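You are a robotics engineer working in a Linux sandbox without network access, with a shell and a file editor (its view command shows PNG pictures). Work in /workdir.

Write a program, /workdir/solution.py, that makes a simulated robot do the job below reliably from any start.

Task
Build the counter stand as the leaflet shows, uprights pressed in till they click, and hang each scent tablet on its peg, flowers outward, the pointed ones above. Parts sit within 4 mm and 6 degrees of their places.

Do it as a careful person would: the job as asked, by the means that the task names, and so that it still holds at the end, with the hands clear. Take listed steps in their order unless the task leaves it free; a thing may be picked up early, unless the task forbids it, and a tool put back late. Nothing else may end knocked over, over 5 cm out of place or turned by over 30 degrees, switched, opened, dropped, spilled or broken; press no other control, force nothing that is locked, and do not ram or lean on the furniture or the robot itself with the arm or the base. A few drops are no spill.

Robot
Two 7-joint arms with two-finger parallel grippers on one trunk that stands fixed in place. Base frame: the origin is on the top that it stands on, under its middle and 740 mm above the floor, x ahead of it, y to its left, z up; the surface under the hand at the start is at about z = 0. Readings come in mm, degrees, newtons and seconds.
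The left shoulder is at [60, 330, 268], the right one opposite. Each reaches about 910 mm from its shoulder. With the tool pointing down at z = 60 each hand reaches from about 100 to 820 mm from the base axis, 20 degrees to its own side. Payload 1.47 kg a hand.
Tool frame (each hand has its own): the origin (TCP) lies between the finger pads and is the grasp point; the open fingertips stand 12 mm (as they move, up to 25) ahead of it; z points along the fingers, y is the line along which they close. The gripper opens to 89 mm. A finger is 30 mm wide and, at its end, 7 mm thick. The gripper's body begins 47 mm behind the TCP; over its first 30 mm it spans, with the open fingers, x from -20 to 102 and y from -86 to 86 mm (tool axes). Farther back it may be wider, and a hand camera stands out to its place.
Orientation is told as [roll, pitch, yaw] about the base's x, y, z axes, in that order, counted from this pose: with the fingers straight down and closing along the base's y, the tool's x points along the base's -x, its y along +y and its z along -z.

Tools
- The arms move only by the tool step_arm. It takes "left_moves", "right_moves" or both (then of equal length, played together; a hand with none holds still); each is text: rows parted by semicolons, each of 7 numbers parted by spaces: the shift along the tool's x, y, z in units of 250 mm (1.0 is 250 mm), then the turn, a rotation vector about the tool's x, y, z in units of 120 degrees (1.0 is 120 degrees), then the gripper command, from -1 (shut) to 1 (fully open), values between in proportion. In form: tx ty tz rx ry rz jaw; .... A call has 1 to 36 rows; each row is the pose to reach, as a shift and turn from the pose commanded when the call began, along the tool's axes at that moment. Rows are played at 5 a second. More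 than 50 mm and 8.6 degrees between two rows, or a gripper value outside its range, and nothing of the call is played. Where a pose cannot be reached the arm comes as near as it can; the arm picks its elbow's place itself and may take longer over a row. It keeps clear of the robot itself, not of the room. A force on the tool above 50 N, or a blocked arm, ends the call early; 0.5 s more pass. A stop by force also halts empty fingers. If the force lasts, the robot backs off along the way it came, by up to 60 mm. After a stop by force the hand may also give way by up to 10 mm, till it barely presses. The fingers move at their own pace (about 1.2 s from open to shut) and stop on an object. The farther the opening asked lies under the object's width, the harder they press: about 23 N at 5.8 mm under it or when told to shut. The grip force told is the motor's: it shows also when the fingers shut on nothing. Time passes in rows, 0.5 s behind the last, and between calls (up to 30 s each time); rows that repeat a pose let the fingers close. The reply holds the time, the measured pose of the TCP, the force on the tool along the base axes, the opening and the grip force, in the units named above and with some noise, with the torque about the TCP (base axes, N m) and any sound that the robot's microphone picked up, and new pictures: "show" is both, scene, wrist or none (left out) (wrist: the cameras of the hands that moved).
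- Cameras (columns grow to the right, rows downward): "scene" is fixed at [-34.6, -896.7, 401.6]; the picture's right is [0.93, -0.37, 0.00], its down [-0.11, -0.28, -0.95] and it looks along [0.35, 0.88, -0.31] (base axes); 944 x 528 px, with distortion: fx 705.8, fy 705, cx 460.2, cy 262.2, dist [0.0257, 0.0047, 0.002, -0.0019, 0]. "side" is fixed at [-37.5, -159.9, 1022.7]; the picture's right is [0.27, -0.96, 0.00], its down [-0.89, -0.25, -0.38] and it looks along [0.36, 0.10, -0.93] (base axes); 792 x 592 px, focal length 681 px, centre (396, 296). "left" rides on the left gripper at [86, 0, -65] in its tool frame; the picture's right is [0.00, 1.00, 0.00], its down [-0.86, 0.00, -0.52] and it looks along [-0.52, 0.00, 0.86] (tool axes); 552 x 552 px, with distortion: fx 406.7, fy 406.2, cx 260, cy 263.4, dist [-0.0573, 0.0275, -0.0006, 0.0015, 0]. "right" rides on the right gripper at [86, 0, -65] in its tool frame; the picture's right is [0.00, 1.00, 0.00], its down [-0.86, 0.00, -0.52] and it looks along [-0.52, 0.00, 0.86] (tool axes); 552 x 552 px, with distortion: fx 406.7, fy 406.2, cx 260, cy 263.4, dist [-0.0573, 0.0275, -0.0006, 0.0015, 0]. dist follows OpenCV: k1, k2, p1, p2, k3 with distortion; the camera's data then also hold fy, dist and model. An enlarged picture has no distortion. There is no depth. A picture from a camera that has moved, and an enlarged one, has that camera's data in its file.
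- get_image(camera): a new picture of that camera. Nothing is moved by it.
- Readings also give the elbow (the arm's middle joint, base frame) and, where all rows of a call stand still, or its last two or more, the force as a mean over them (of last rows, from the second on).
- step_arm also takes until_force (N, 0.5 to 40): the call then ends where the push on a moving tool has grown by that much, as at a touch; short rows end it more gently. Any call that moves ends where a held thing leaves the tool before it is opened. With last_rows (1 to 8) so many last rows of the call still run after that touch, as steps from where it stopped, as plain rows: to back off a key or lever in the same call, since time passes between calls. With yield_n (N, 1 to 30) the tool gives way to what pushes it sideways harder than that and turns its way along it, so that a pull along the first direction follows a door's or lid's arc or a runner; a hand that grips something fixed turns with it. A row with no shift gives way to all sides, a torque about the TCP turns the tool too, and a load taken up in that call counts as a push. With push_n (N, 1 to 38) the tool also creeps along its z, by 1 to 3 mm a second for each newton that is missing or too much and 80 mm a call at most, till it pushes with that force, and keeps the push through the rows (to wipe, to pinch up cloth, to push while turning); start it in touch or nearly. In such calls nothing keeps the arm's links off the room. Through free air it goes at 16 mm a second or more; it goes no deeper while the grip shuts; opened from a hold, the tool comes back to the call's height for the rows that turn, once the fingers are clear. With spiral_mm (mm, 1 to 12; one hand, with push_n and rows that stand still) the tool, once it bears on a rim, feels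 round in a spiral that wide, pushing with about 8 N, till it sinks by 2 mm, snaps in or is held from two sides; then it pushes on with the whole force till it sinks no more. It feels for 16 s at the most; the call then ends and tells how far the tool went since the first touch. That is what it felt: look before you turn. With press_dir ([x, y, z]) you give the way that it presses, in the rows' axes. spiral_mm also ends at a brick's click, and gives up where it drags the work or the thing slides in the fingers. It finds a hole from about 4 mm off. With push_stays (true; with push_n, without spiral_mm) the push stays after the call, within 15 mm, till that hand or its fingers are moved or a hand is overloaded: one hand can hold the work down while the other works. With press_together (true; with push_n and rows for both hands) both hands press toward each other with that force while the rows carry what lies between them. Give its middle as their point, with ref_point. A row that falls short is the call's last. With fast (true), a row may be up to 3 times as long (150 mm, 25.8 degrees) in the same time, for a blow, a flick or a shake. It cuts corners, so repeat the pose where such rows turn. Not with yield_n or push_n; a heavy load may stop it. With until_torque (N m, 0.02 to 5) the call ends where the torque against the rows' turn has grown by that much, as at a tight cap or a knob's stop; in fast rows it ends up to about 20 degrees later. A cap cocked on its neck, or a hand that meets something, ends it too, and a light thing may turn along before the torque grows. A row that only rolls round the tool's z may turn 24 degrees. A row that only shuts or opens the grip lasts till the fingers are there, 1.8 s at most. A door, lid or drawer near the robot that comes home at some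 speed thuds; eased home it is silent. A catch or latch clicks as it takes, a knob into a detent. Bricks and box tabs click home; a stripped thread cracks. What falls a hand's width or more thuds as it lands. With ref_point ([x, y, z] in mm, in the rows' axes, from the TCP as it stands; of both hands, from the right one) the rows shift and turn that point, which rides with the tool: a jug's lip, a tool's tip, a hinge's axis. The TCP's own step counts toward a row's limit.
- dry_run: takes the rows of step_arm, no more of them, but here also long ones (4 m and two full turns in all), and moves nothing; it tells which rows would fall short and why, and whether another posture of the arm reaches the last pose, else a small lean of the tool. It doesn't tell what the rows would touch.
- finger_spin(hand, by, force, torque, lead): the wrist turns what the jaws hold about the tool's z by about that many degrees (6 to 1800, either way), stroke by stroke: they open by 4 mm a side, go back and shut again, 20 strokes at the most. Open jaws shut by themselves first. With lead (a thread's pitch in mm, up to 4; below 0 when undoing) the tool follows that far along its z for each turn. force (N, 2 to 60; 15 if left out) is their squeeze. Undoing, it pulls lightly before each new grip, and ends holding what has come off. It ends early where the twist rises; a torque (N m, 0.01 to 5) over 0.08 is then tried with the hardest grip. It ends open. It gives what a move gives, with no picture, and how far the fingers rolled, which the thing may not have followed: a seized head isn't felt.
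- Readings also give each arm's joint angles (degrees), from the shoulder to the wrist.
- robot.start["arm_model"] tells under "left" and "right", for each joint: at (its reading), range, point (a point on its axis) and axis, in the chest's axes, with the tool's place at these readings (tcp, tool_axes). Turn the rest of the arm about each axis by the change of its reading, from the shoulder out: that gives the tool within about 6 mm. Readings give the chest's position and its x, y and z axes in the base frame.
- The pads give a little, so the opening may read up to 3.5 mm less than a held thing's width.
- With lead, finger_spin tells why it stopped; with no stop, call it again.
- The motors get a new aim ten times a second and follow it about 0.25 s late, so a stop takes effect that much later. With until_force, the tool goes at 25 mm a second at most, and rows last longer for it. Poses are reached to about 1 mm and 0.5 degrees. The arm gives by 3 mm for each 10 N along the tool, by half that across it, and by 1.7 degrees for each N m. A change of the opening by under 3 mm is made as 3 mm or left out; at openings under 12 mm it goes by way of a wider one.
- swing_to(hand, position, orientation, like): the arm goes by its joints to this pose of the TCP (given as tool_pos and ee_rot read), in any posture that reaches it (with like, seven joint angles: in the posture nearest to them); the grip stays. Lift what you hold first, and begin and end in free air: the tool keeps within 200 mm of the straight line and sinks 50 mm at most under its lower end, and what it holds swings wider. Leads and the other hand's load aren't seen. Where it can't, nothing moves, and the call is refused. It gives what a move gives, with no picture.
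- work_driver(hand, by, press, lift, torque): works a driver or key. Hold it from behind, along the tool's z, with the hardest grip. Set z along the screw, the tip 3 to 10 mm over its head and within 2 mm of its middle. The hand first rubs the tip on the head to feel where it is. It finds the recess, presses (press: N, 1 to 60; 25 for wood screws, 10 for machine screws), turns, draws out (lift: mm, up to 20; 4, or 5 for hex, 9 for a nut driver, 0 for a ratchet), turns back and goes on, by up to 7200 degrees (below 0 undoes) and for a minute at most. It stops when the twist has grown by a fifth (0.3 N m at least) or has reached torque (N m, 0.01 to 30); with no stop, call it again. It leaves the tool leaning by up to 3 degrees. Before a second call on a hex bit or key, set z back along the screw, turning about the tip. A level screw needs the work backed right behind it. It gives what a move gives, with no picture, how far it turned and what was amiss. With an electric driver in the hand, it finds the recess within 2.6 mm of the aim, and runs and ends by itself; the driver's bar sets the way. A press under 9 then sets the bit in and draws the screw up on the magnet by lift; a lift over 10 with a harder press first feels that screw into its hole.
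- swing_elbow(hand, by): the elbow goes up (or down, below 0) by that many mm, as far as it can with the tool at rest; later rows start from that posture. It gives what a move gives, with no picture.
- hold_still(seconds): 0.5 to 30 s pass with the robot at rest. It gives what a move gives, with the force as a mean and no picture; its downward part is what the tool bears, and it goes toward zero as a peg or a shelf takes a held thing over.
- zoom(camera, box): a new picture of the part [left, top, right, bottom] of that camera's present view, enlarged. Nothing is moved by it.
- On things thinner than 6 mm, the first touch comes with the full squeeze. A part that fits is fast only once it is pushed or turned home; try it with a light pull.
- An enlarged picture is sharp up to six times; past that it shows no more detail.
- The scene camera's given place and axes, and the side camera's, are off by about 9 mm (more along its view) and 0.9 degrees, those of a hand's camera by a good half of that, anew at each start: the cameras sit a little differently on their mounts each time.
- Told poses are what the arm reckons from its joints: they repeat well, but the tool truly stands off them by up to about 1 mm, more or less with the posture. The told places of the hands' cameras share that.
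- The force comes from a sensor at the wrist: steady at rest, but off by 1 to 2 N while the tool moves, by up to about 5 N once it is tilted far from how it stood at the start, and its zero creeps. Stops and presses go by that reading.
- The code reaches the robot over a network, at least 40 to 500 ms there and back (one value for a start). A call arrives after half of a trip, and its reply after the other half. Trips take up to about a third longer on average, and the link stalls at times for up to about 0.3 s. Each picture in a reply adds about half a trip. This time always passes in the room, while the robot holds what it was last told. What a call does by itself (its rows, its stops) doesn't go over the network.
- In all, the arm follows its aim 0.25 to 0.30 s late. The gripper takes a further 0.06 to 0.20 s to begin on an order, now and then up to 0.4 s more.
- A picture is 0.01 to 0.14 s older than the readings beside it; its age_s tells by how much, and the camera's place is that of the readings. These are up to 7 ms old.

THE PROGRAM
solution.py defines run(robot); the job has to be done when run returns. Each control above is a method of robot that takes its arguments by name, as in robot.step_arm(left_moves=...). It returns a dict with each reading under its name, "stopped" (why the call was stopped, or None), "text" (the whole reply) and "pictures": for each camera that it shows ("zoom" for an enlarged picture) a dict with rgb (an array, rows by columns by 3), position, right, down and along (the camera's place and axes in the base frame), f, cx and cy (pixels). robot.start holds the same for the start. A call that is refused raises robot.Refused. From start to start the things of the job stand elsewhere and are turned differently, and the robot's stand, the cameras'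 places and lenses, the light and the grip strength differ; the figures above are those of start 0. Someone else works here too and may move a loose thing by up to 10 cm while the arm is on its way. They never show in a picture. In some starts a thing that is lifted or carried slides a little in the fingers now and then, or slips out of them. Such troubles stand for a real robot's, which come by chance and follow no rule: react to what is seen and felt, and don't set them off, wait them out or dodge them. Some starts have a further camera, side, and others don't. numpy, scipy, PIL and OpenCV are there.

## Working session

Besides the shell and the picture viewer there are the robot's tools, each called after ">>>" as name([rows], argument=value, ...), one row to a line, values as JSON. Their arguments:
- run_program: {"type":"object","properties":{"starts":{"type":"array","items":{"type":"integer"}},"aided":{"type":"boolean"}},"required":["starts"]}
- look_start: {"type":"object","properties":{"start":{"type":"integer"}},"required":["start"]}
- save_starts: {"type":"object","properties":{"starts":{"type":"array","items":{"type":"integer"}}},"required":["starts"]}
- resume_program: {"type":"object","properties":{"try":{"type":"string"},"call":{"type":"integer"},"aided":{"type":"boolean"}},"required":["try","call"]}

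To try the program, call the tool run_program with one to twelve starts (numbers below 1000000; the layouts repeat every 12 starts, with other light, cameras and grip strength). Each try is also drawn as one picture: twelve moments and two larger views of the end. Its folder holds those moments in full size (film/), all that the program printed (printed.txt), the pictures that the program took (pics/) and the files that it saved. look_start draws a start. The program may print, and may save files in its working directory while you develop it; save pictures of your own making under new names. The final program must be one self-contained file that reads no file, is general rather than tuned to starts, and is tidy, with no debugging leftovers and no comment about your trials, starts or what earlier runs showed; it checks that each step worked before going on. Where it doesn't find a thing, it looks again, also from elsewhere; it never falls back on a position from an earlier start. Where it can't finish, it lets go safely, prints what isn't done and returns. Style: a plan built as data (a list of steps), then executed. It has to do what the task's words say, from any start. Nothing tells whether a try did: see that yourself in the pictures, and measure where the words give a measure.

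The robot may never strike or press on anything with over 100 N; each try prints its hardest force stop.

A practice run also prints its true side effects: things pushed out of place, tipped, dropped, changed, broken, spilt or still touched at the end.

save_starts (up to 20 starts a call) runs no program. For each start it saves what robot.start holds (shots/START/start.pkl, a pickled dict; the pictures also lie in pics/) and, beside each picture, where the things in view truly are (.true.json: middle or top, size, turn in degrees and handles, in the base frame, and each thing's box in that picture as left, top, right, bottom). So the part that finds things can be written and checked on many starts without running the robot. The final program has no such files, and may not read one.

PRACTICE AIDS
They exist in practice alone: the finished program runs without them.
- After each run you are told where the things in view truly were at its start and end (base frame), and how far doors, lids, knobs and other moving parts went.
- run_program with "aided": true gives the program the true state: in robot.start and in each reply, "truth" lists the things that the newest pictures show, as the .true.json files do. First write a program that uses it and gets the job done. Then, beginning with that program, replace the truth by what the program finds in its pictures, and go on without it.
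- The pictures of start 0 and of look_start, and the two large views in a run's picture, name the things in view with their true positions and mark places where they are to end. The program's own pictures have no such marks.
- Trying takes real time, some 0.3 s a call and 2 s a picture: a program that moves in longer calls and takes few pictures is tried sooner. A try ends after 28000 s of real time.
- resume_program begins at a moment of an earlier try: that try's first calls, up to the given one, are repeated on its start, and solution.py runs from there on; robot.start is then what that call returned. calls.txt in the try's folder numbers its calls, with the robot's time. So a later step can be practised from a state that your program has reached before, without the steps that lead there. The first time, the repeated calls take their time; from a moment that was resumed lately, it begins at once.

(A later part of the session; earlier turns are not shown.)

```bash
cd /workdir; ls; wc -l src/*.py dev/*.py; cat src/01_geometry.py src/02_shapes.py
```

```text
dev
pics
runs
shots
solution.py
src
start0
tmp
   182 src/01_geometry.py
   184 src/02_shapes.py
   358 src/03_vision.py
    91 src/04_search.py
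   332 src/05_arm.py
   182 src/06_parts.py
    97 src/07_scene.py
    61 dev/cal0.py
    29 dev/cam0.py
    31 dev/hooks.py
    36 dev/kin0.py
    56 dev/lib.py
    25 dev/meas0.py
    10 dev/meas1.py
    10 dev/meas2.py
    29 dev/mini.py
    13 dev/mont.py
    47 dev/survey0.py
    17 dev/t1.py
    20 dev/t10.py
    12 dev/t11.py
    18 dev/t12.py
    25 dev/t2.py
     5 dev/t3.py
    12 dev/t4.py
    24 dev/t5.py
    15 dev/t6.py
    32 dev/t7.py
    16 dev/t8.py
     9 dev/t9.py
  1978 total
"""Builds the counter stand and hangs the scent tablets on it.

Every part has a small edge model that is fitted to the hand cameras' pictures:
where it stands, how it sits in the fingers, and where it has come to rest. Arm
moves are simulated against these models before they are played. The job itself
is the list PLAN at the end of the file. Lengths are in mm, angles in degrees,
and poses are 4 x 4 matrices in the robot's base frame.
"""
import functools
import itertools
from dataclasses import dataclass, field

import cv2
import numpy as np
from scipy.optimize import least_squares
from scipy.sparse.csgraph import dijkstra
from scipy.spatial.transform import Rotation

X, Y, Z = np.eye(3)
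HANDS = ("left", "right")


# ---------------------------------------------------------------- geometry

def move_by(x=0.0, y=0.0, z=0.0):
    pose = np.eye(4)
    pose[:3, 3] = x, y, z
    return pose


def turn(rotvec, about=(0, 0, 0)):
    """A turn by a rotation vector in degrees, about a point."""
    pose = np.eye(4)
    pose[:3, :3] = cv2.Rodrigues(np.radians(np.asarray(rotvec, float)))[0]
    pose[:3, 3] = about - pose[:3, :3] @ about
    return pose


def placed(x, y, z, yaw):
    return move_by(x, y, z) @ turn(yaw * Z)


def shifted(pose, shift):
    """The pose moved along the base axes."""
    return move_by(*shift) @ pose


def frame(origin, x_axis, z_axis):
    z_axis = unit(z_axis)
    y_axis = unit(np.cross(z_axis, x_axis))
    pose = move_by(*origin)
    pose[:3, :3] = np.column_stack([np.cross(y_axis, z_axis), y_axis, z_axis])
    return pose


def inv(pose):
    out = np.eye(4)
    out[:3, :3] = pose[:3, :3].T
    out[:3, 3] = -pose[:3, :3].T @ pose[:3, 3]
    return out


def carry(pose, points):
    return np.asarray(points, float) @ pose[:3, :3].T + pose[:3, 3]


def unit(v):
    v = np.asarray(v, float)
    return v / np.maximum(np.linalg.norm(v, axis=-1, keepdims=True), 1e-9)


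def norm(v):
    return float(np.linalg.norm(v))


def rotvec_of(pose):
    return Rotation.from_matrix(pose[:3, :3]).as_rotvec(degrees=True)


def yaw_of(pose):
    return float(np.degrees(np.arctan2(pose[1, 0], pose[0, 0])))


def angle_between(a, b):
    return float(np.degrees(np.arccos(np.clip(unit(a) @ unit(b), -1, 1))))


def ramp(value, low, high):
    """0 at low, 1 at high, linear between them."""
    return np.clip((value - low) / (high - low), 0, 1)


FINGERS_DOWN = np.diag([-1.0, 1.0, -1.0])


def tool_pose(position, angles):
    pose = move_by(*position)
    pose[:3, :3] = Rotation.from_euler("xyz", angles, degrees=True).as_matrix() @ FINGERS_DOWN
    return pose


def tool_angles(pose):
    return Rotation.from_matrix(pose[:3, :3] @ FINGERS_DOWN).as_euler("xyz", degrees=True)


class Solids:
    """A set of rounded boxes: for each its pose, its core's half sizes and the rounding."""

    def __init__(self, poses=(), halves=(), radii=()):
        self.poses = np.reshape(poses, (-1, 4, 4)).astype(float)
        self.halves = np.reshape(halves, (-1, 3)).astype(float)
        self.radii = np.reshape(radii, -1).astype(float)

    @staticmethod
    def box(low, high, radius=0.0):
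        low, high = np.minimum(low, high), np.maximum(low, high)
        return Solids(move_by(*(low + high) / 2), np.maximum((high - low) / 2 - radius, 0), radius)

    @staticmethod
    def rod(a, b, radius):
        a, b = np.asarray(a, float), np.asarray(b, float)
        side = X if abs(unit(b - a)[0]) < 0.9 else Y
        return Solids(frame((a + b) / 2, side, b - a), (0, 0, norm(b - a) / 2), radius)

    @staticmethod
    def join(sets):
        sets = [Solids(), *sets]
        return Solids(*(np.concatenate([getattr(s, k) for s in sets])
                        for k in ("poses", "halves", "radii")))

    def at(self, pose):
        return Solids(pose @ self.poses, self.halves, self.radii)

    def grown(self, by):
        return Solids(self.poses, self.halves, self.radii + by)

    def local(self, points):
        """The points in each box's own axes: boxes x points x 3."""
        return (points[None] - self.poses[:, None, :3, 3]) @ self.poses[:, :3, :3]

    def gap(self, balls):
        """The least distance from any of the balls (x, y, z, radius) to any of the boxes."""
        if not len(self.radii) or not len(balls):
            return np.inf
        low, high = balls[:, :3].min(0), balls[:, :3].max(0)
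        extent = (np.abs(self.poses[:, :3, :3]) @ self.halves[..., None])[..., 0]
        apart = np.abs(self.poses[:, :3, 3] - (low + high) / 2) - extent - (high - low) / 2
        near = np.linalg.norm(np.maximum(apart, 0), axis=1) - self.radii < balls[:, 3].max() + 40
        if not near.any():
            return 40.0
        some = Solids(self.poses[near], self.halves[near], self.radii[near])
        out = np.maximum(np.abs(some.local(balls[:, :3])) - some.halves[:, None], 0)
        distance = np.sqrt(np.einsum("bpk,bpk->bp", out, out))
        return min(float((distance - some.radii[:, None] - balls[:, 3]).min()), 40.0)

    def hides(self, points, eye, rounding=1.0, margin=0.0):
        """Which points lie behind a box as seen from the eye."""
        if not len(self.radii) or not len(points):
            return np.zeros(len(points), bool)
        half = np.maximum(self.halves + rounding * self.radii[:, None] + margin, 0)[:, None]
        start = self.local(points)
        way = self.local(eye[None]) - start
        way = np.where(np.abs(way) < 1e-9, 1e-9, way)
        a, b = (-half - start) / way, (half - start) / way
        enter, leave = np.minimum(a, b).max(-1), np.maximum(a, b).min(-1)
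        return ((enter < leave) & (leave > 0) & (enter < 1)).any(0)

    def balls(self, largest=20.0):
        """Balls that fill the boxes."""
        out = []
        for pose, half, radius in zip(self.poses, self.halves, self.radii):
            size = half + radius
            r = max(min(size.min(), largest), radius)
            axes = [np.linspace(r - s, s - r, int(np.ceil(2 * (s - r) / max(1.3 * r, 7))) + 1)
                    if s > r + 0.3 else [0.0] for s in size]
            centres = carry(pose, list(itertools.product(*axes)))
            out.append(np.column_stack([centres, np.full(len(centres), r)]))
        return np.vstack(out)


def carry_balls(pose, balls):
    return np.column_stack([carry(pose, balls[:, :3]), balls[:, 3]])


# ---------------------------------------------------------------- what the parts look like

BASE_TOP = 24.0
SOCKET_X = 138.0                          # the uprights stand this far from the middle
ROW_Y = {"lower": -12.0, "upper": 42.0}   # the rails' lines on the base
RAIL_Z = {"lower": 102.0, "upper": 186.0}  # the uprights' shoulders, which carry the rails
RAIL_WIDTH, RAIL_HEIGHT = 18.0, 22.0
PEG_XS = (-92.25, -30.75, 30.75, 92.25)
PEG_Z, PEG_TIP = 8.5, 35.0                # above the rail's foot, ahead of its middle
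FOOT_TENON, TOP_TENON = 16.0, 20.0
TABLET_WIDTH, TABLET_HEIGHT, EYELET_Z = 42.0, 62.0, 49.0
HANG_AHEAD, HANG_DROP = 18.0, 3.0         # a hanging tablet's eyelet: ahead of the rail, under the peg
SIGN_HEIGHT, SLOT_DEPTH = 50.0, 12.0
SAMPLE_STEP = 1.5


def circle(radius, x=0.0, y=0.0, start=0.0, end=360.0, count=24):
    a = np.radians(np.linspace(start, end, count, endpoint=end - start < 360))
    return np.column_stack([x + radius * np.cos(a), y + radius * np.sin(a)])


def oblong(length, width, corner=0.0):
    signs = ((1, 1), (-1, 1), (-1, -1), (1, -1))
    return np.vstack([circle(corner, sx * (length / 2 - corner), sy * (width / 2 - corner),
                             90 * k, 90 * k + 90, 4 if corner else 1)
                      for k, (sx, sy) in enumerate(signs)])


class Shape:
    """Points on a part's edges, each with its tangent and the normals of the two faces there."""
    SHARP, SMOOTH, MARK = range(3)

    def __init__(self, solids, colour, centre):
        self.solids, self.colour, self.centre = Solids.join(solids), colour, np.array(centre, float)
        self.vectors = np.zeros((0, 4, 3))
        self.kinds = np.zeros(0, int)
        self.tinted = np.zeros(0, bool)

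    def balls(self):
        return self.solids.balls()

    def line(self, pose, a, b, first, second, kind, tinted=True):
        a, b = np.asarray(a, float), np.asarray(b, float)
        count = max(1, round(norm(b - a) / SAMPLE_STEP))
        rows = np.empty((count, 4, 3))
        rows[:, 0] = carry(pose, a + np.outer((np.arange(count) + 0.5) / count, b - a))
        rows[:, 1:] = unit([b - a, first, second]) @ pose[:3, :3].T
        self.vectors = np.concatenate([self.vectors, rows])
        self.kinds = np.append(self.kinds, np.full(count, kind))
        self.tinted = np.append(self.tinted, np.full(count, tinted))

    def prism(self, outline, low, high, pose=np.eye(4), top_only=False):
        after = np.roll(outline, -1, 0)
        sides = unit(np.cross(np.c_[after - outline, np.zeros(len(outline))], Z))
        for a, b, side, before in zip(outline, after, sides, np.roll(sides, 1, 0)):
            self.line(pose, (*a, high), (*b, high), Z, side, self.SHARP)
            if not top_only:
                self.line(pose, (*a, low), (*b, low), -Z, side, self.SHARP)
                kind = self.SHARP if angle_between(side, before) > 32 else self.SMOOTH
                self.line(pose, (*a, low), (*a, high), before, side, kind)
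        return self

    def opening(self, outline, z, pose=np.eye(4)):
        """The rim of a hole or mark in a face that looks along the pose's z."""
        for a, b in zip(outline, np.roll(outline, -1, 0)):
            self.line(pose, (*a, z), (*b, z), Z, np.cross(Z, (*(b - a), 0)), self.MARK)
        return self

    def lathe(self, profile, pose=np.eye(4), tinted=True, facets=24):
        """A turned part; the profile lists radius and height from the foot up."""
        def out(k, normal):
            a = 2 * np.pi * k / facets
            return np.array([normal[0] * np.cos(a), normal[0] * np.sin(a), normal[1]])
        profile = np.array(profile, float)
        normals = [unit((b[1] - a[1], a[0] - b[0])) for a, b in zip(profile, profile[1:])]
        for k, (i, normal) in itertools.product(range(facets), enumerate(normals)):
            if normal[0] > 0.1:
                self.line(pose, out(k, profile[i]), out(k, profile[i + 1]),
                          out(k - 0.5, normal), out(k + 0.5, normal), self.SMOOTH, tinted)
            below = normals[i - 1]
            if i and below[0] * normal[1] - below[1] * normal[0] > 0:
                kind = self.SHARP if below @ normal < 0.5 else self.SMOOTH
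                self.line(pose, out(k, profile[i]), out(k + 1, profile[i]),
                          out(k + 0.5, below), out(k + 0.5, normal), kind, tinted)
        return self


FACING_FRONT = turn(90 * X)   # an outline's y becomes z, and its face looks along -y


def slab_shape(length, width, height, corner, colour, top_only=False):
    solid = Solids.box((-length / 2, -width / 2, 0), (length / 2, width / 2, height))
    shape = Shape([solid], colour, (0, 0, height / 2))
    return shape.prism(oblong(length, width, corner), 0, height, top_only=top_only)


def base_shape():
    shape = slab_shape(310, 120, BASE_TOP, 5, "white", top_only=True)
    for x, y in itertools.product((-SOCKET_X, SOCKET_X), ROW_Y.values()):
        shape.opening(circle(5.6, x, y), BASE_TOP)
    return shape


@functools.cache
def upright_shape(length):
    neck = length - TOP_TENON
    solids = [Solids.rod((0, 0, 5), (0, 0, 20), 5), Solids.rod((0, 0, 22), (0, 0, neck - 6), 8),
              Solids.rod((0, 0, neck - 4), (0, 0, length - 4), 4)]
    return Shape(solids, "brown", (0, 0, length / 2)).lathe(
        [(0, 0), (3.5, 0), (5, 2), (5, FOOT_TENON), (8, FOOT_TENON), (8, neck), (4, neck),
         (4, length - 4), (2, length), (0, length)])


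@functools.cache
def rail_shape(slotted):
    shape = slab_shape(300, RAIL_WIDTH, RAIL_HEIGHT, 2, "brown" if slotted else "wood")
    for x in (-SOCKET_X, SOCKET_X):
        shape.opening(circle(4.5, x), RAIL_HEIGHT).opening(circle(4.5, x), 0, turn(180 * X))
    for x in PEG_XS:
        shape.lathe([(2.25, 9), (2.25, 30), (3.2, 32), (1.2, PEG_TIP), (0, PEG_TIP)],
                    move_by(x, 0, PEG_Z) @ FACING_FRONT, tinted=False, facets=16)
        peg = Solids.rod((x, -9, PEG_Z), (x, 3 - PEG_TIP, PEG_Z), 3)
        shape.solids = Solids.join([shape.solids, peg])
    return shape.opening(oblong(121, 7), RAIL_HEIGHT) if slotted else shape


@functools.cache
def tablet_shape(pointed, colour):
    top = ([(21, 39), (3, 62), (-3, 62), (-21, 39)] if pointed
           else circle(21, 0, 41, 0, 180, 13))
    shoulder = 10 if pointed else 16
    solids = [Solids.box((-21, -5, 0), (21, 5, 41 if pointed else 47)),
              Solids.box((-shoulder, -5, 39), (shoulder, 5, 53 if pointed else 55)),
              Solids.box((-5, -5, 50), (5, 5, 61))]
    shape = Shape(solids, colour, (0, 0, TABLET_HEIGHT / 2))
    shape.prism(np.vstack([[(-21, 0), (21, 0)], top]), -5, 5, FACING_FRONT)
    shape.opening(circle(7.5, 0, EYELET_Z), 5.2, FACING_FRONT)
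    shape.opening(circle(5.5, 0, EYELET_Z), 5.2, FACING_FRONT)
    return shape.opening(circle(5.5, 0, EYELET_Z), 5, turn(180 * Z) @ FACING_FRONT)


def sign_shape():
    return slab_shape(120, 6, SIGN_HEIGHT, 0, "forest")


def leaflet_shape():
    lean = move_by(0, 0, 4) @ turn(-30 * X)
    board = Solids.box((-210, 0, 0), (210, 30, 300)).at(lean)
    shape = Shape([board], "white", carry(lean, 150 * Z))
    return shape.prism(oblong(420, 300) + (0, 150), -2, 0, lean @ FACING_FRONT, top_only=True)


# ---------------------------------------------------------------- the hand

CAMERA_MOUNT = frame((86, 0, -65), Y, (-0.5175, 0, 0.8557))
FULL_OPENING = 88.7


def fingertip(width):
    """How far the fingertips stand ahead of the TCP at this opening."""
    return np.sqrt(55 ** 2 - (width / 2 - 9) ** 2) - 29.7


def finger_solids(width):
    tip, solids = fingertip(width), []
    for side in (-1, 1):
        y = side * width / 2
        knuckle, elbow = (0, y + side * 10, tip - 43), (0, y + side * 43, tip - 69 - width / 9)
        solids += [Solids.box((-15.5, y, tip - 14), (15.5, y + side * 7, tip)),
                   Solids.box((-15.5, y, tip - 42), (15.5, y + side * 13.5, tip - 11)),
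                   Solids.rod(knuckle + 7 * X, knuckle - 7 * X, 7.5),
                   Solids.rod(knuckle, elbow, 8), Solids.rod(elbow, (0, side * 48, -72 - width / 6), 8)]
        solids += [Solids.rod(knuckle + x * X, (x, side * 20, -60), 7) for x in (-7, 7)]
    return Solids.join(solids)


HAND_BODY = Solids.join([
    Solids.box((-23, -53, -75), (29, 53, -47), 9), Solids.box((-30, -53, -115), (33, 53, -62), 16),
    Solids.box((-36, -50, -155), (36, 50, -100), 24), Solids.rod((0, 0, -150), (0, 0, -255), 39),
    Solids.box((-59, -22, -120), (-33, 22, -81), 7),
    Solids.rod((40, 0, -120), (85, 0, -93), 7), Solids.box((74, -15, -100), (112, 15, -64), 10)])
```

```bash
cd /workdir; cat src/03_vision.py src/04_search.py
```

```text
# ---------------------------------------------------------------- pictures

ORIENTATIONS = 8
EDGE_NOISE = 1.0

# Each colour as lit and as shaded, and how far it may stray: the logarithms of red over
# green, green over blue and brightness, all relative to the wooden top.
COLOURS = {
    "wood": ((-0.01, -0.06, 0.3), (0.05, 0.06, -0.4), 0.07),
    "white": ((-0.19, -0.36, 0.65), (-0.17, -0.32, 0.05), 0.08),
    "brown": ((0.05, -0.18, -0.65), (0.2, 0.08, -1.25), 0.11),
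    "forest": ((-0.38, -0.3, -0.3), (-0.17, -0.06, -0.8), 0.11),
    "yellow": ((-0.12, 0.42, 0.3), (0.0, 0.72, -0.6), 0.15),
    "green": ((-0.56, 0.06, 0.15), (-0.34, 0.18, -0.7), 0.13),
    "blue": ((-0.62, -0.61, 0.25), (-0.36, -0.49, -0.5), 0.12),
    "purple": ((0.0, -0.77, 0.3), (0.04, -0.65, -0.5), 0.12),
    "pink": ((0.29, -0.51, 0.3), (0.34, -0.35, -0.6), 0.13),
}


class Lens:
    """What has been learnt about one hand's camera: its mounting error and its colours."""

    def __init__(self):
        self.error = np.zeros(6)
        self.table = None


class View:
    """One picture with its camera, and the fingers that show in it."""

    def __init__(self, picture, lens, width, tool=None):
        self.lens = lens
        self.rgb = np.ascontiguousarray(picture["rgb"], np.float32)
        self.focal = np.array([picture["f"], picture.get("fy", picture["f"])], float)
        self.middle = np.array([picture["cx"], picture["cy"]], float)
        self.dist = np.array(picture.get("dist", np.zeros(5)), float)
        self.told = frame(picture["position"], picture["right"], picture["along"])
        self.tool = self.told @ inv(CAMERA_MOUNT) if tool is None else tool
        self.fingers = finger_solids(width).at(self.tool)
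        self.size = np.array(self.rgb.shape[1::-1])
        self.smooth = cv2.GaussianBlur(self.rgb, (0, 0), 0.8)
        self.cache = {}

    def camera(self, error=None):
        error = self.lens.error if error is None else error
        return self.told @ move_by(*error[:3]) @ turn(error[3:])

    @property
    def eye(self):
        return self.camera()[:3, 3]

    def project(self, points, error=None):
        q = carry(inv(self.camera(error)), points)
        depth = np.maximum(q[..., 2], 1.0)
        x, y = np.clip(q[..., 0] / depth, -1.5, 1.5), np.clip(q[..., 1] / depth, -1.5, 1.5)
        k1, k2, p1, p2, k3 = self.dist
        r2 = x * x + y * y
        gain = 1 + r2 * (k1 + r2 * (k2 + r2 * k3))
        bent = np.stack([x * gain + 2 * p1 * x * y + p2 * (r2 + 2 * x * x),
                         y * gain + p1 * (r2 + 2 * y * y) + 2 * p2 * x * y], -1)
        return bent * self.focal + self.middle

    def on_level(self, pixels, z):
        """Where the rays through these pixels meet the level z."""
        matrix = np.array([[self.focal[0], 0, self.middle[0]], [0, self.focal[1], self.middle[1]], Z])
        flat = cv2.undistortPoints(np.reshape(pixels, (-1, 1, 2)).astype(float), matrix, self.dist)
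        rays = np.c_[flat[:, 0], np.ones(len(flat))] @ self.camera()[:3, :3].T
        return self.eye + rays * ((z - self.eye[2]) / np.minimum(rays[:, 2], -1e-3))[:, None]

    def inside(self, pixels, border=3):
        return ((pixels >= border) & (pixels <= self.size - 1 - border)).all(-1)

    def sample(self, image, pixels):
        pixels = pixels.astype(np.float32)
        return cv2.remap(image, pixels[..., 0], pixels[..., 1], cv2.INTER_LINEAR,
                         borderMode=cv2.BORDER_REPLICATE)

    def cached(self, key, make):
        if key not in self.cache:
            self.cache[key] = make()
        return self.cache[key]

    def gradient(self):
        """The colour gradient's direction, its strength relative to brightness, and its noise."""
        def make():
            gx = cv2.Sobel(self.smooth, cv2.CV_32F, 1, 0) / 8
            gy = cv2.Sobel(self.smooth, cv2.CV_32F, 0, 1) / 8
            xx, yy, xy = (gx * gx).sum(-1), (gy * gy).sum(-1), (gx * gy).sum(-1)
            angle = np.arctan2(2 * xy, xx - yy) / 2
            strength = np.sqrt((xx + yy + np.hypot(xx - yy, 2 * xy)) / 2)
            strength /= self.smooth.mean(-1) + 60
            return angle, strength, max(float(np.percentile(strength, 35)), 0.003)
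        return self.cached("gradient", make)

    def edge_distances(self):
        """For faint and for clear edges of each orientation, the distance to the nearest one."""
        def make():
            angle, strength, noise = self.gradient()
            grid = np.dstack(np.meshgrid(*map(np.arange, self.size)))
            across = np.dstack([np.cos(angle), np.sin(angle)])
            ridge = ((strength >= self.sample(strength, grid + across))
                     & (strength >= self.sample(strength, grid - across)))
            maps = np.empty((2, ORIENTATIONS, *strength.shape), np.uint8)
            for k in range(ORIENTATIONS):
                aligned = ridge & (np.abs(np.cos(angle - k * np.pi / ORIENTATIONS)) > 0.94)
                for level, floor in enumerate((3 * noise, 3 * noise + 0.025)):
                    blank = (~(aligned & (strength > floor))).astype(np.uint8)
                    maps[level, k] = np.minimum(4 * cv2.distanceTransform(blank, cv2.DIST_L2, 3), 255)
            return maps
        return self.cached("distances", make)

    def likeness(self, colour):
        """How much each pixel looks like this colour, from 0 to 1."""
        def make():
            log = np.log((self.smooth + 4) / (self.lens.table + 4))
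            mix = np.array([[1, 0, 1 / 3], [-1, 1, 1 / 3], [0, -1, 1 / 3]]) * (1, 1, 0.25)
            tones, strays = log @ mix.astype(np.float32), {}
            for name, (lit, shaded, tolerance) in COLOURS.items():
                lit, shaded = (np.float32((1, 1, 0.25)) * np.float32(end) for end in (lit, shaded))
                along = np.clip((tones - lit) @ (shaded - lit) / norm(shaded - lit) ** 2, 0, 1)
                off = tones - lit - along[..., None] * (shaded - lit)
                strays[name] = np.sqrt(np.einsum("ijk,ijk->ij", off, off)) / tolerance
            least = np.min(list(strays.values()), 0)
            return {name: np.uint8(255 * ramp(stray, 1.9, 0.9) * ramp(stray - least, 0.5, 0))
                    for name, stray in strays.items()}
        return self.cached("likeness", make)[colour] / np.float32(255)

    def unmasked(self):
        """1 where the picture shows the room, 0 on the fingers."""
        def make():
            mask = np.ones(self.rgb.shape[:2], np.float32)
            corners = np.array(list(itertools.product((-1, 1), repeat=3)))
            for pose, half, radius in zip(self.fingers.poses, self.fingers.halves, self.fingers.radii):
                hull = cv2.convexHull(np.int32(self.project(carry(pose, corners * (half + radius + 2)))))
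                cv2.fillConvexPoly(mask, hull, 0)
            return mask
        return self.cached("unmasked", make)


def table_colour(views):
    """The wooden top's colour in these views: the middle one of their warm pixels."""
    pixels = np.vstack([view.smooth[:340:5, ::5].reshape(-1, 3) for view in views])
    warmth = np.log((pixels[:, 0] + 4) / (pixels[:, 2] + 4))
    usual = np.percentile(warmth, 65)
    return np.median(pixels[np.abs(warmth - usual) < 0.1], 0)


# ---------------------------------------------------------------- fitting a shape to pictures

@dataclass
class Edges:
    """The points of a shape's edges that one view shows."""
    view: View
    local: np.ndarray
    pixels: np.ndarray
    normals: np.ndarray
    outline: np.ndarray
    tinted: np.ndarray
    scale: float
    share: float


def visible_edges(shape, pose, view, others, most=320):
    eye = view.eye
    points, tangents, first, second = shape.vectors.transpose(1, 0, 2)
    toward = unit(carry(inv(pose), eye) - points)
    a, b = np.einsum("ij,ij->i", first, toward), np.einsum("ij,ij->i", second, toward)
    rim = (a > 0) != (b > 0)
    keep = np.select([shape.kinds == Shape.SHARP, shape.kinds == Shape.SMOOTH],
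                     [(a > 0) | (b > 0), rim], a > 0.3)
    index = np.flatnonzero(keep)
    index = index[~shape.solids.hides(points[index], carry(inv(pose), eye), 0.7, -0.7)]
    whole = max(len(index), 1)
    index = index[view.inside(view.project(carry(pose, points[index])), 5)]
    world = carry(pose, points[index])
    index = index[~(others.hides(world, eye, margin=0.4) | view.fingers.hides(world, eye, margin=0.8))]
    share = len(index) / whole
    pixels = view.project(carry(pose, points[index]))
    along = view.project(carry(pose, points[index] + 0.2 * tangents[index])) - pixels
    normals = unit(along[:, ::-1] * (1, -1))
    outward = np.where((shape.kinds[index] == Shape.MARK)[:, None], second[index], first[index] + second[index])
    out = view.project(carry(pose, points[index] + 0.2 * outward)) - pixels
    normals *= np.where(np.einsum("ij,ij->i", out, normals) < 0, -1, 1)[:, None]
    scale = view.focal[0] / norm(carry(pose, shape.centre) - eye)
    some = np.flatnonzero(np.linalg.norm(along, axis=1) > 0.04 * scale)
    cells = np.c_[pixels[some] // 2.5, np.round(normals[some] * 1.5)]
    some = some[np.sort(np.unique(cells, axis=0, return_index=True)[1])]
    if len(some) > most:
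        some = some[np.linspace(0, len(some) - 1, most).astype(int)]
    index = index[some]
    outline = rim[index] | (shape.kinds[index] == Shape.MARK)
    tinted = shape.tinted[index] & (shape.kinds[index] != Shape.MARK) & rim[index]
    return Edges(view, points[index], pixels[some], normals[some], outline, tinted, scale, share)


def find_edges(edges, reach):
    """For each point, how far out along its normal the picture's edge lies, and how clear it is."""
    view, step = edges.view, 0.5
    offsets = np.arange(-reach - 1.5, reach + 1.6, step)
    lines = edges.pixels[:, None] + offsets[:, None] * edges.normals[:, None]
    along = edges.normals[:, None, ::-1] * (1, -1)
    profile = sum(view.sample(view.smooth, lines + k * along) for k in (-1, 0, 1)) / 3
    slope = np.linalg.norm(profile[:, 2:] - profile[:, :-2], axis=-1) / (2 * step)
    slope = (slope[:, :-2] + 2 * slope[:, 1:-1] + slope[:, 2:]) / 4
    before, here, after = slope[:, :-2], slope[:, 1:-1], slope[:, 2:]
    offsets = offsets[3:-3]
    strength = here / (profile[:, 3:-3].mean(-1) + 60)
    clear = ramp(strength, 1.5 * view.gradient()[2], 4 * view.gradient()[2] + 0.008)
    merit = ((here >= before) & (here > after)) * np.sqrt(here) * np.exp(-(offsets / reach) ** 2)
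    rows, best = np.arange(len(here)), merit.argmax(1)
    a, b, c = before[rows, best], here[rows, best], after[rows, best]
    offset = offsets[best] + step * np.clip((a - c) / np.minimum(2 * (a - 2 * b + c), -1e-6), -0.5, 0.5)
    return offset, clear[rows, best] * (merit[rows, best] > 0)


@dataclass
class Fit:
    """A fitted pose; score is the share of the outline that the pictures confirm."""
    pose: np.ndarray
    score: float = 0.0
    tint: float = 0.0
    share: float = 0.0
    spread: np.ndarray = field(default_factory=lambda: np.full(6, np.inf))
    matches: list = field(default_factory=list)


class Fitter:
    """Moves a shape from a guessed pose till its edges lie on those in the pictures.

    spread tells how far the guess may be off: three shifts and three turns, along
    and about the axes of pivot (by default the base axes, at the shape's centre).
    """

    def __init__(self, shape, guess, views, spread, others=Solids(), pivot=None):
        self.shape, self.guess, self.views, self.others = shape, guess, views, others
        self.spread = np.array(spread, float)
        self.pivot = move_by(*carry(guess, shape.centre)) if pivot is None else pivot

    def pose(self, x):
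        return self.pivot @ move_by(*x[:3]) @ turn(x[3:]) @ inv(self.pivot) @ self.guess

    def linearised(self, x, most):
        """Each view's edges at x, with the pixels' derivatives by the six parameters."""
        poses = [self.pose(x + 0.05 * step) for step in np.eye(6)]
        for view in self.views:
            edges = visible_edges(self.shape, self.pose(x), view, self.others, most)
            if len(edges.pixels) >= 8:
                moved = np.stack([view.project(carry(p, edges.local)) for p in poses], -1)
                yield edges, (moved - edges.pixels[..., None]) / 0.05

    def search(self, x):
        """A random search that narrows, round by round, about its best guesses."""
        random = np.random.default_rng(0)
        best, width = x[None], self.spread
        for round_ in range(6):
            seen = list(self.linearised(best[0], 140))
            if not seen:
                break
            count = 2500 if round_ == 0 else 700
            tries = best[random.integers(len(best), size=count)] + random.normal(size=(count, 6)) * width
            tries = np.vstack([best, np.clip(tries, -3 * self.spread, 3 * self.spread)])
            merit = sum(self.merit(edges, slopes, tries - best[0], width) for edges, slopes in seen)
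            merit = merit / sum(len(edges.pixels) for edges, _ in seen)
            merit -= 0.004 * ((tries / np.maximum(self.spread, 1e-6)) ** 2).sum(1)
            best, width = tries[np.argsort(-merit)[:24 if round_ < 3 else 6]], width * 0.45
        return best[0]

    def merit(self, edges, slopes, steps, width):
        view = edges.view
        wander = np.median(np.linalg.norm(slopes * width, axis=(1, 2)))
        blur = float(np.clip(0.25 * wander, 1.0, 12.0))
        pixels = edges.pixels + (steps @ slopes.reshape(-1, 6).T).reshape(len(steps), -1, 2)

        def flat(p):
            p = np.clip(p + 0.5, 0, view.size - 1).astype(np.int32)
            return p[..., 1] * view.size[0] + p[..., 0]
        angle = np.arctan2(edges.normals[:, 1], edges.normals[:, 0])
        bins = np.round(angle * ORIENTATIONS / np.pi).astype(int) % ORIENTATIONS
        index = flat(pixels) + bins * view.size.prod()
        falloff = np.exp(-0.5 * (np.arange(256) / 4 / blur) ** 2).astype(np.float32)
        faint, clear = view.edge_distances().reshape(2, -1)
        merit = (0.4 * falloff[faint[index]] + 0.6 * falloff[clear[index]]) @ np.where(edges.outline, 1, 0.6)
        if self.shape.colour != "wood":
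            likeness = view.likeness(self.shape.colour).ravel()
            step = edges.normals[edges.tinted] * max(1.5 * edges.scale, blur, 2.0)
            rim = pixels[:, edges.tinted]
            merit += 0.6 * (likeness[flat(rim - step)] - 0.6 * likeness[flat(rim + step)]).sum(1)
        return merit

    def refine(self, x):
        prior = np.diag(1 / np.maximum(self.spread, 1e-3) ** 2)
        result = Fit(self.pose(x))
        for reach in (4.0, 3.0, 2.0, 2.0):
            matches, rows, offsets, weights = [], [], [], []
            for edges, slopes in self.linearised(x, 320):
                offset, clear = find_edges(edges, reach)
                matches.append((edges, offset, clear))
                rows.append(np.einsum("pk,pkj->pj", edges.normals, slopes))
                offsets.append(offset)
                weights.append(clear * np.where(edges.outline, 1, 0.5))
            if not matches:
                return result
            rows, offsets, weights = np.vstack(rows), np.concatenate(offsets), np.concatenate(weights)
            step = np.zeros(6)
            for _ in range(5):
                robust = weights / (1 + ((offsets - rows @ step) / (0.3 * reach)) ** 2) ** 2
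                information = rows.T @ (rows * robust[:, None]) / EDGE_NOISE ** 2 + prior
                step = np.linalg.solve(information, rows.T @ (robust * offsets) / EDGE_NOISE ** 2 - prior @ x)
            x = x + step
        outline = np.concatenate([edges.outline for edges, _, _ in matches])
        close = ramp(np.abs(offsets - rows @ step), 1.8, 0.8)
        score = float((weights * close)[outline].sum() / max(outline.sum(), 12))
        return Fit(self.pose(x), score, self.tint([edges for edges, _, _ in matches]),
                   max(edges.share for edges, _, _ in matches),
                   np.sqrt(np.diag(np.linalg.inv(information))), matches)

    def tint(self, seen):
        """How well the colour just inside the outline agrees with the shape's."""
        values = [edges.view.sample(edges.view.likeness(self.shape.colour),
                                    (edges.pixels - edges.normals * max(2 * edges.scale, 2))[None])[0]
                  [edges.tinted] for edges in seen]
        values = np.concatenate(values)
        return float(values.mean()) if len(values) else 0.0

    def run(self):
        return self.refine(self.search(np.zeros(6)))


def fit(shape, guess, views, spread, others=Solids(), pivot=None):
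    return Fitter(shape, guess, views, spread, others, pivot).run()


def calibrate(lens, shape, pose, views, others):
    """Finds a camera's mounting error, and the shape's pose, from views of it from several sides."""
    for spread in ((7, 7, 7, 0.4, 0.4, 1), (2, 2, 2, 0.3, 0.3, 0.4), (1, 1, 1, 0.2, 0.2, 0.2)):
        fits = [fit(shape, pose, [view], spread, others) for view in views]
        matches = [match for found in fits if found.score > 0.6 for match in found.matches]
        if len(matches) < 4:
            return None

        def moved(x):
            return move_by(*x[6:9]) @ turn(x[9] * Z, pose[:3, 3]) @ pose

        def residuals(x):
            out = [x[:6] / (3.5, 3.5, 8, 0.3, 0.3, 0.3), [moved(x)[2, 3] / 0.5]]
            for edges, offset, clear in matches:
                pixels = edges.view.project(carry(moved(x), edges.local), x[:6])
                error = np.einsum("ij,ij->i", pixels - edges.pixels, edges.normals) - offset
                out.append(error * clear / EDGE_NOISE)
            return np.concatenate(out)
        x = np.r_[lens.error, np.zeros(4)]
        for loss in ("linear", "cauchy"):
            x = least_squares(residuals, x, loss=loss).x
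        lens.error, pose = x[:6], moved(x)
    return pose


# ---------------------------------------------------------------- searching the table

class Atlas:
    """Several views laid over one another, on level planes above a part of the table."""
    CELL = 3.0

    def __init__(self, views, low, high):
        self.views, self.low = views, np.array(low, float)
        axes = (np.arange(a, b, self.CELL) for a, b in zip(low, high))
        self.grid = np.dstack(np.meshgrid(*axes, indexing="ij"))
        self.levels = {}

    def level(self, z):
        """At this height: each colour's mean likeness, and the edges as doubled-angle vectors."""
        if z not in self.levels:
            points = np.dstack([self.grid, np.full(self.grid.shape[:2], z)])
            sums, count = dict.fromkeys([*COLOURS, "edges"], 0), 0.6
            for view in (view for view in self.views if view.eye[2] > z + 60):
                pixels = view.project(points)
                seen = view.sample(view.unmasked(), pixels) * view.inside(pixels)
                flat = view.sample(view.smooth, pixels)
                slope = cv2.Sobel(flat, cv2.CV_32F, 0, 1) + 1j * cv2.Sobel(flat, cv2.CV_32F, 1, 0)
                edges = (slope ** 2).sum(-1) / (8 * flat.mean(-1) + 480) ** 2
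                sums["edges"] += seen * edges / (np.abs(edges) + 0.03 ** 2)
                for name in COLOURS:
                    sums[name] += seen * view.sample(view.likeness(name), pixels)
                count = count + seen
            self.levels[z] = {name: total / count * np.ones(points.shape[:2], np.float32)
                              for name, total in sums.items()}
        return self.levels[z]

    def template(self, shape, rest):
        """What to expect of the shape at rest: (x, y, height, map, weight) for each probe."""
        def some(rows, count):
            return rows[np.linspace(0, len(rows) - 1, min(count, len(rows))).astype(int)]
        balls = carry_balls(rest, shape.balls[shape.balls[:, 3] > 0.9 * shape.balls[:, 3].max()])
        inside = some(balls[np.random.default_rng(0).permutation(len(balls))], 24)
        probes = [(x, y, 20 * round(z / 20) or 6, shape.colour, 1 / len(inside)) for x, y, z, _ in inside]
        if shape.colour != "wood":
            low, high = balls[:, :3].min(0), balls[:, :3].max(0)
            ring = oblong(*(high - low)[:2] + 2 * balls[0, 3] + 16) + (low + high)[:2] / 2
            ring = np.linspace(ring, np.roll(ring, 1, 0), 4, endpoint=False).reshape(-1, 2)
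            probes += [(x, y, 20 * round((low + high)[2] / 40) or 6, shape.colour, -0.6 / 16) for x, y in ring]
        points = carry(rest, shape.vectors[:, 0])
        tangents, first, second = (shape.vectors[:, 1:] @ rest[:3, :3].T).transpose(1, 0, 2)
        upper = (np.abs(tangents[:, 2]) < 0.05) & (np.maximum(first[:, 2], second[:, 2]) > 0.45)
        upper = some(np.flatnonzero(upper & (shape.kinds != Shape.SMOOTH)), 60)
        if len(upper) == 60:
            probes += [(x, y, 4 * round(z / 4), "edges", -complex(tx, -ty) ** 2 / 60)
                       for (x, y, z), (tx, ty, _) in zip(points[upper], tangents[upper])]
        return probes

    def scan(self, shape, rest, count, turns=180):
        """The likeliest poses of the shape, as it rests, at any place and turn."""
        probes = self.template(shape, rest)
        reach = max(np.hypot(x, y) for x, y, *_ in probes)
        pad, (rows, columns) = int(reach / self.CELL) + 2, self.grid.shape[:2]
        maps = {(z, name): np.pad(self.level(z)[name], pad) for _, _, z, name, _ in probes}
        yaws = np.linspace(0, turns, int(np.radians(turns) * reach / 5) + 1, endpoint=False)
        best, best_yaw = np.full((rows, columns), -9.0), np.zeros((rows, columns))
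        for yaw in yaws:
            spin, total = np.exp(1j * np.radians(yaw)), np.zeros((rows, columns), np.float32)
            for x, y, z, name, weight in probes:
                at = complex(x, y) * spin / self.CELL
                i, j = pad + round(at.real), pad + round(at.imag)
                values = maps[z, name][i:i + rows, j:j + columns]
                total += (values * complex(weight / spin ** 2)).real if name == "edges" else values * weight
            best_yaw[total > best], best = yaw, np.maximum(best, total)
        for _ in range(count):
            i, j = np.unravel_index(best.argmax(), best.shape)
            if best[i, j] < 0.2:
                break
            pose = placed(*self.grid[i, j], 0, best_yaw[i, j])
            yield pose @ rest
            apart = np.abs((self.grid - self.grid[i, j]) @ pose[:2, :2])
            best[(apart < np.maximum(np.abs([probe[:2] for probe in probes]).max(0), 24)).all(-1)] = -9


def best_views(shape, pose, views, others, count):
    """The views that show the most of the shape, from different sides."""
    seen = [visible_edges(shape, pose, view, others) for view in views]
    worth = {edges.view: edges.share ** 2 * edges.scale for edges in seen if len(edges.pixels) >= 8}
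    centre, chosen = carry(pose, shape.centre), []
    while worth and len(chosen) < count:
        chosen.append(max(worth, key=worth.get))
        del worth[chosen[-1]]
        for view in worth:
            worth[view] *= 0.4 + 0.6 * ramp(angle_between(view.eye - centre, chosen[-1].eye - centre), 0, 30)
    return chosen
```

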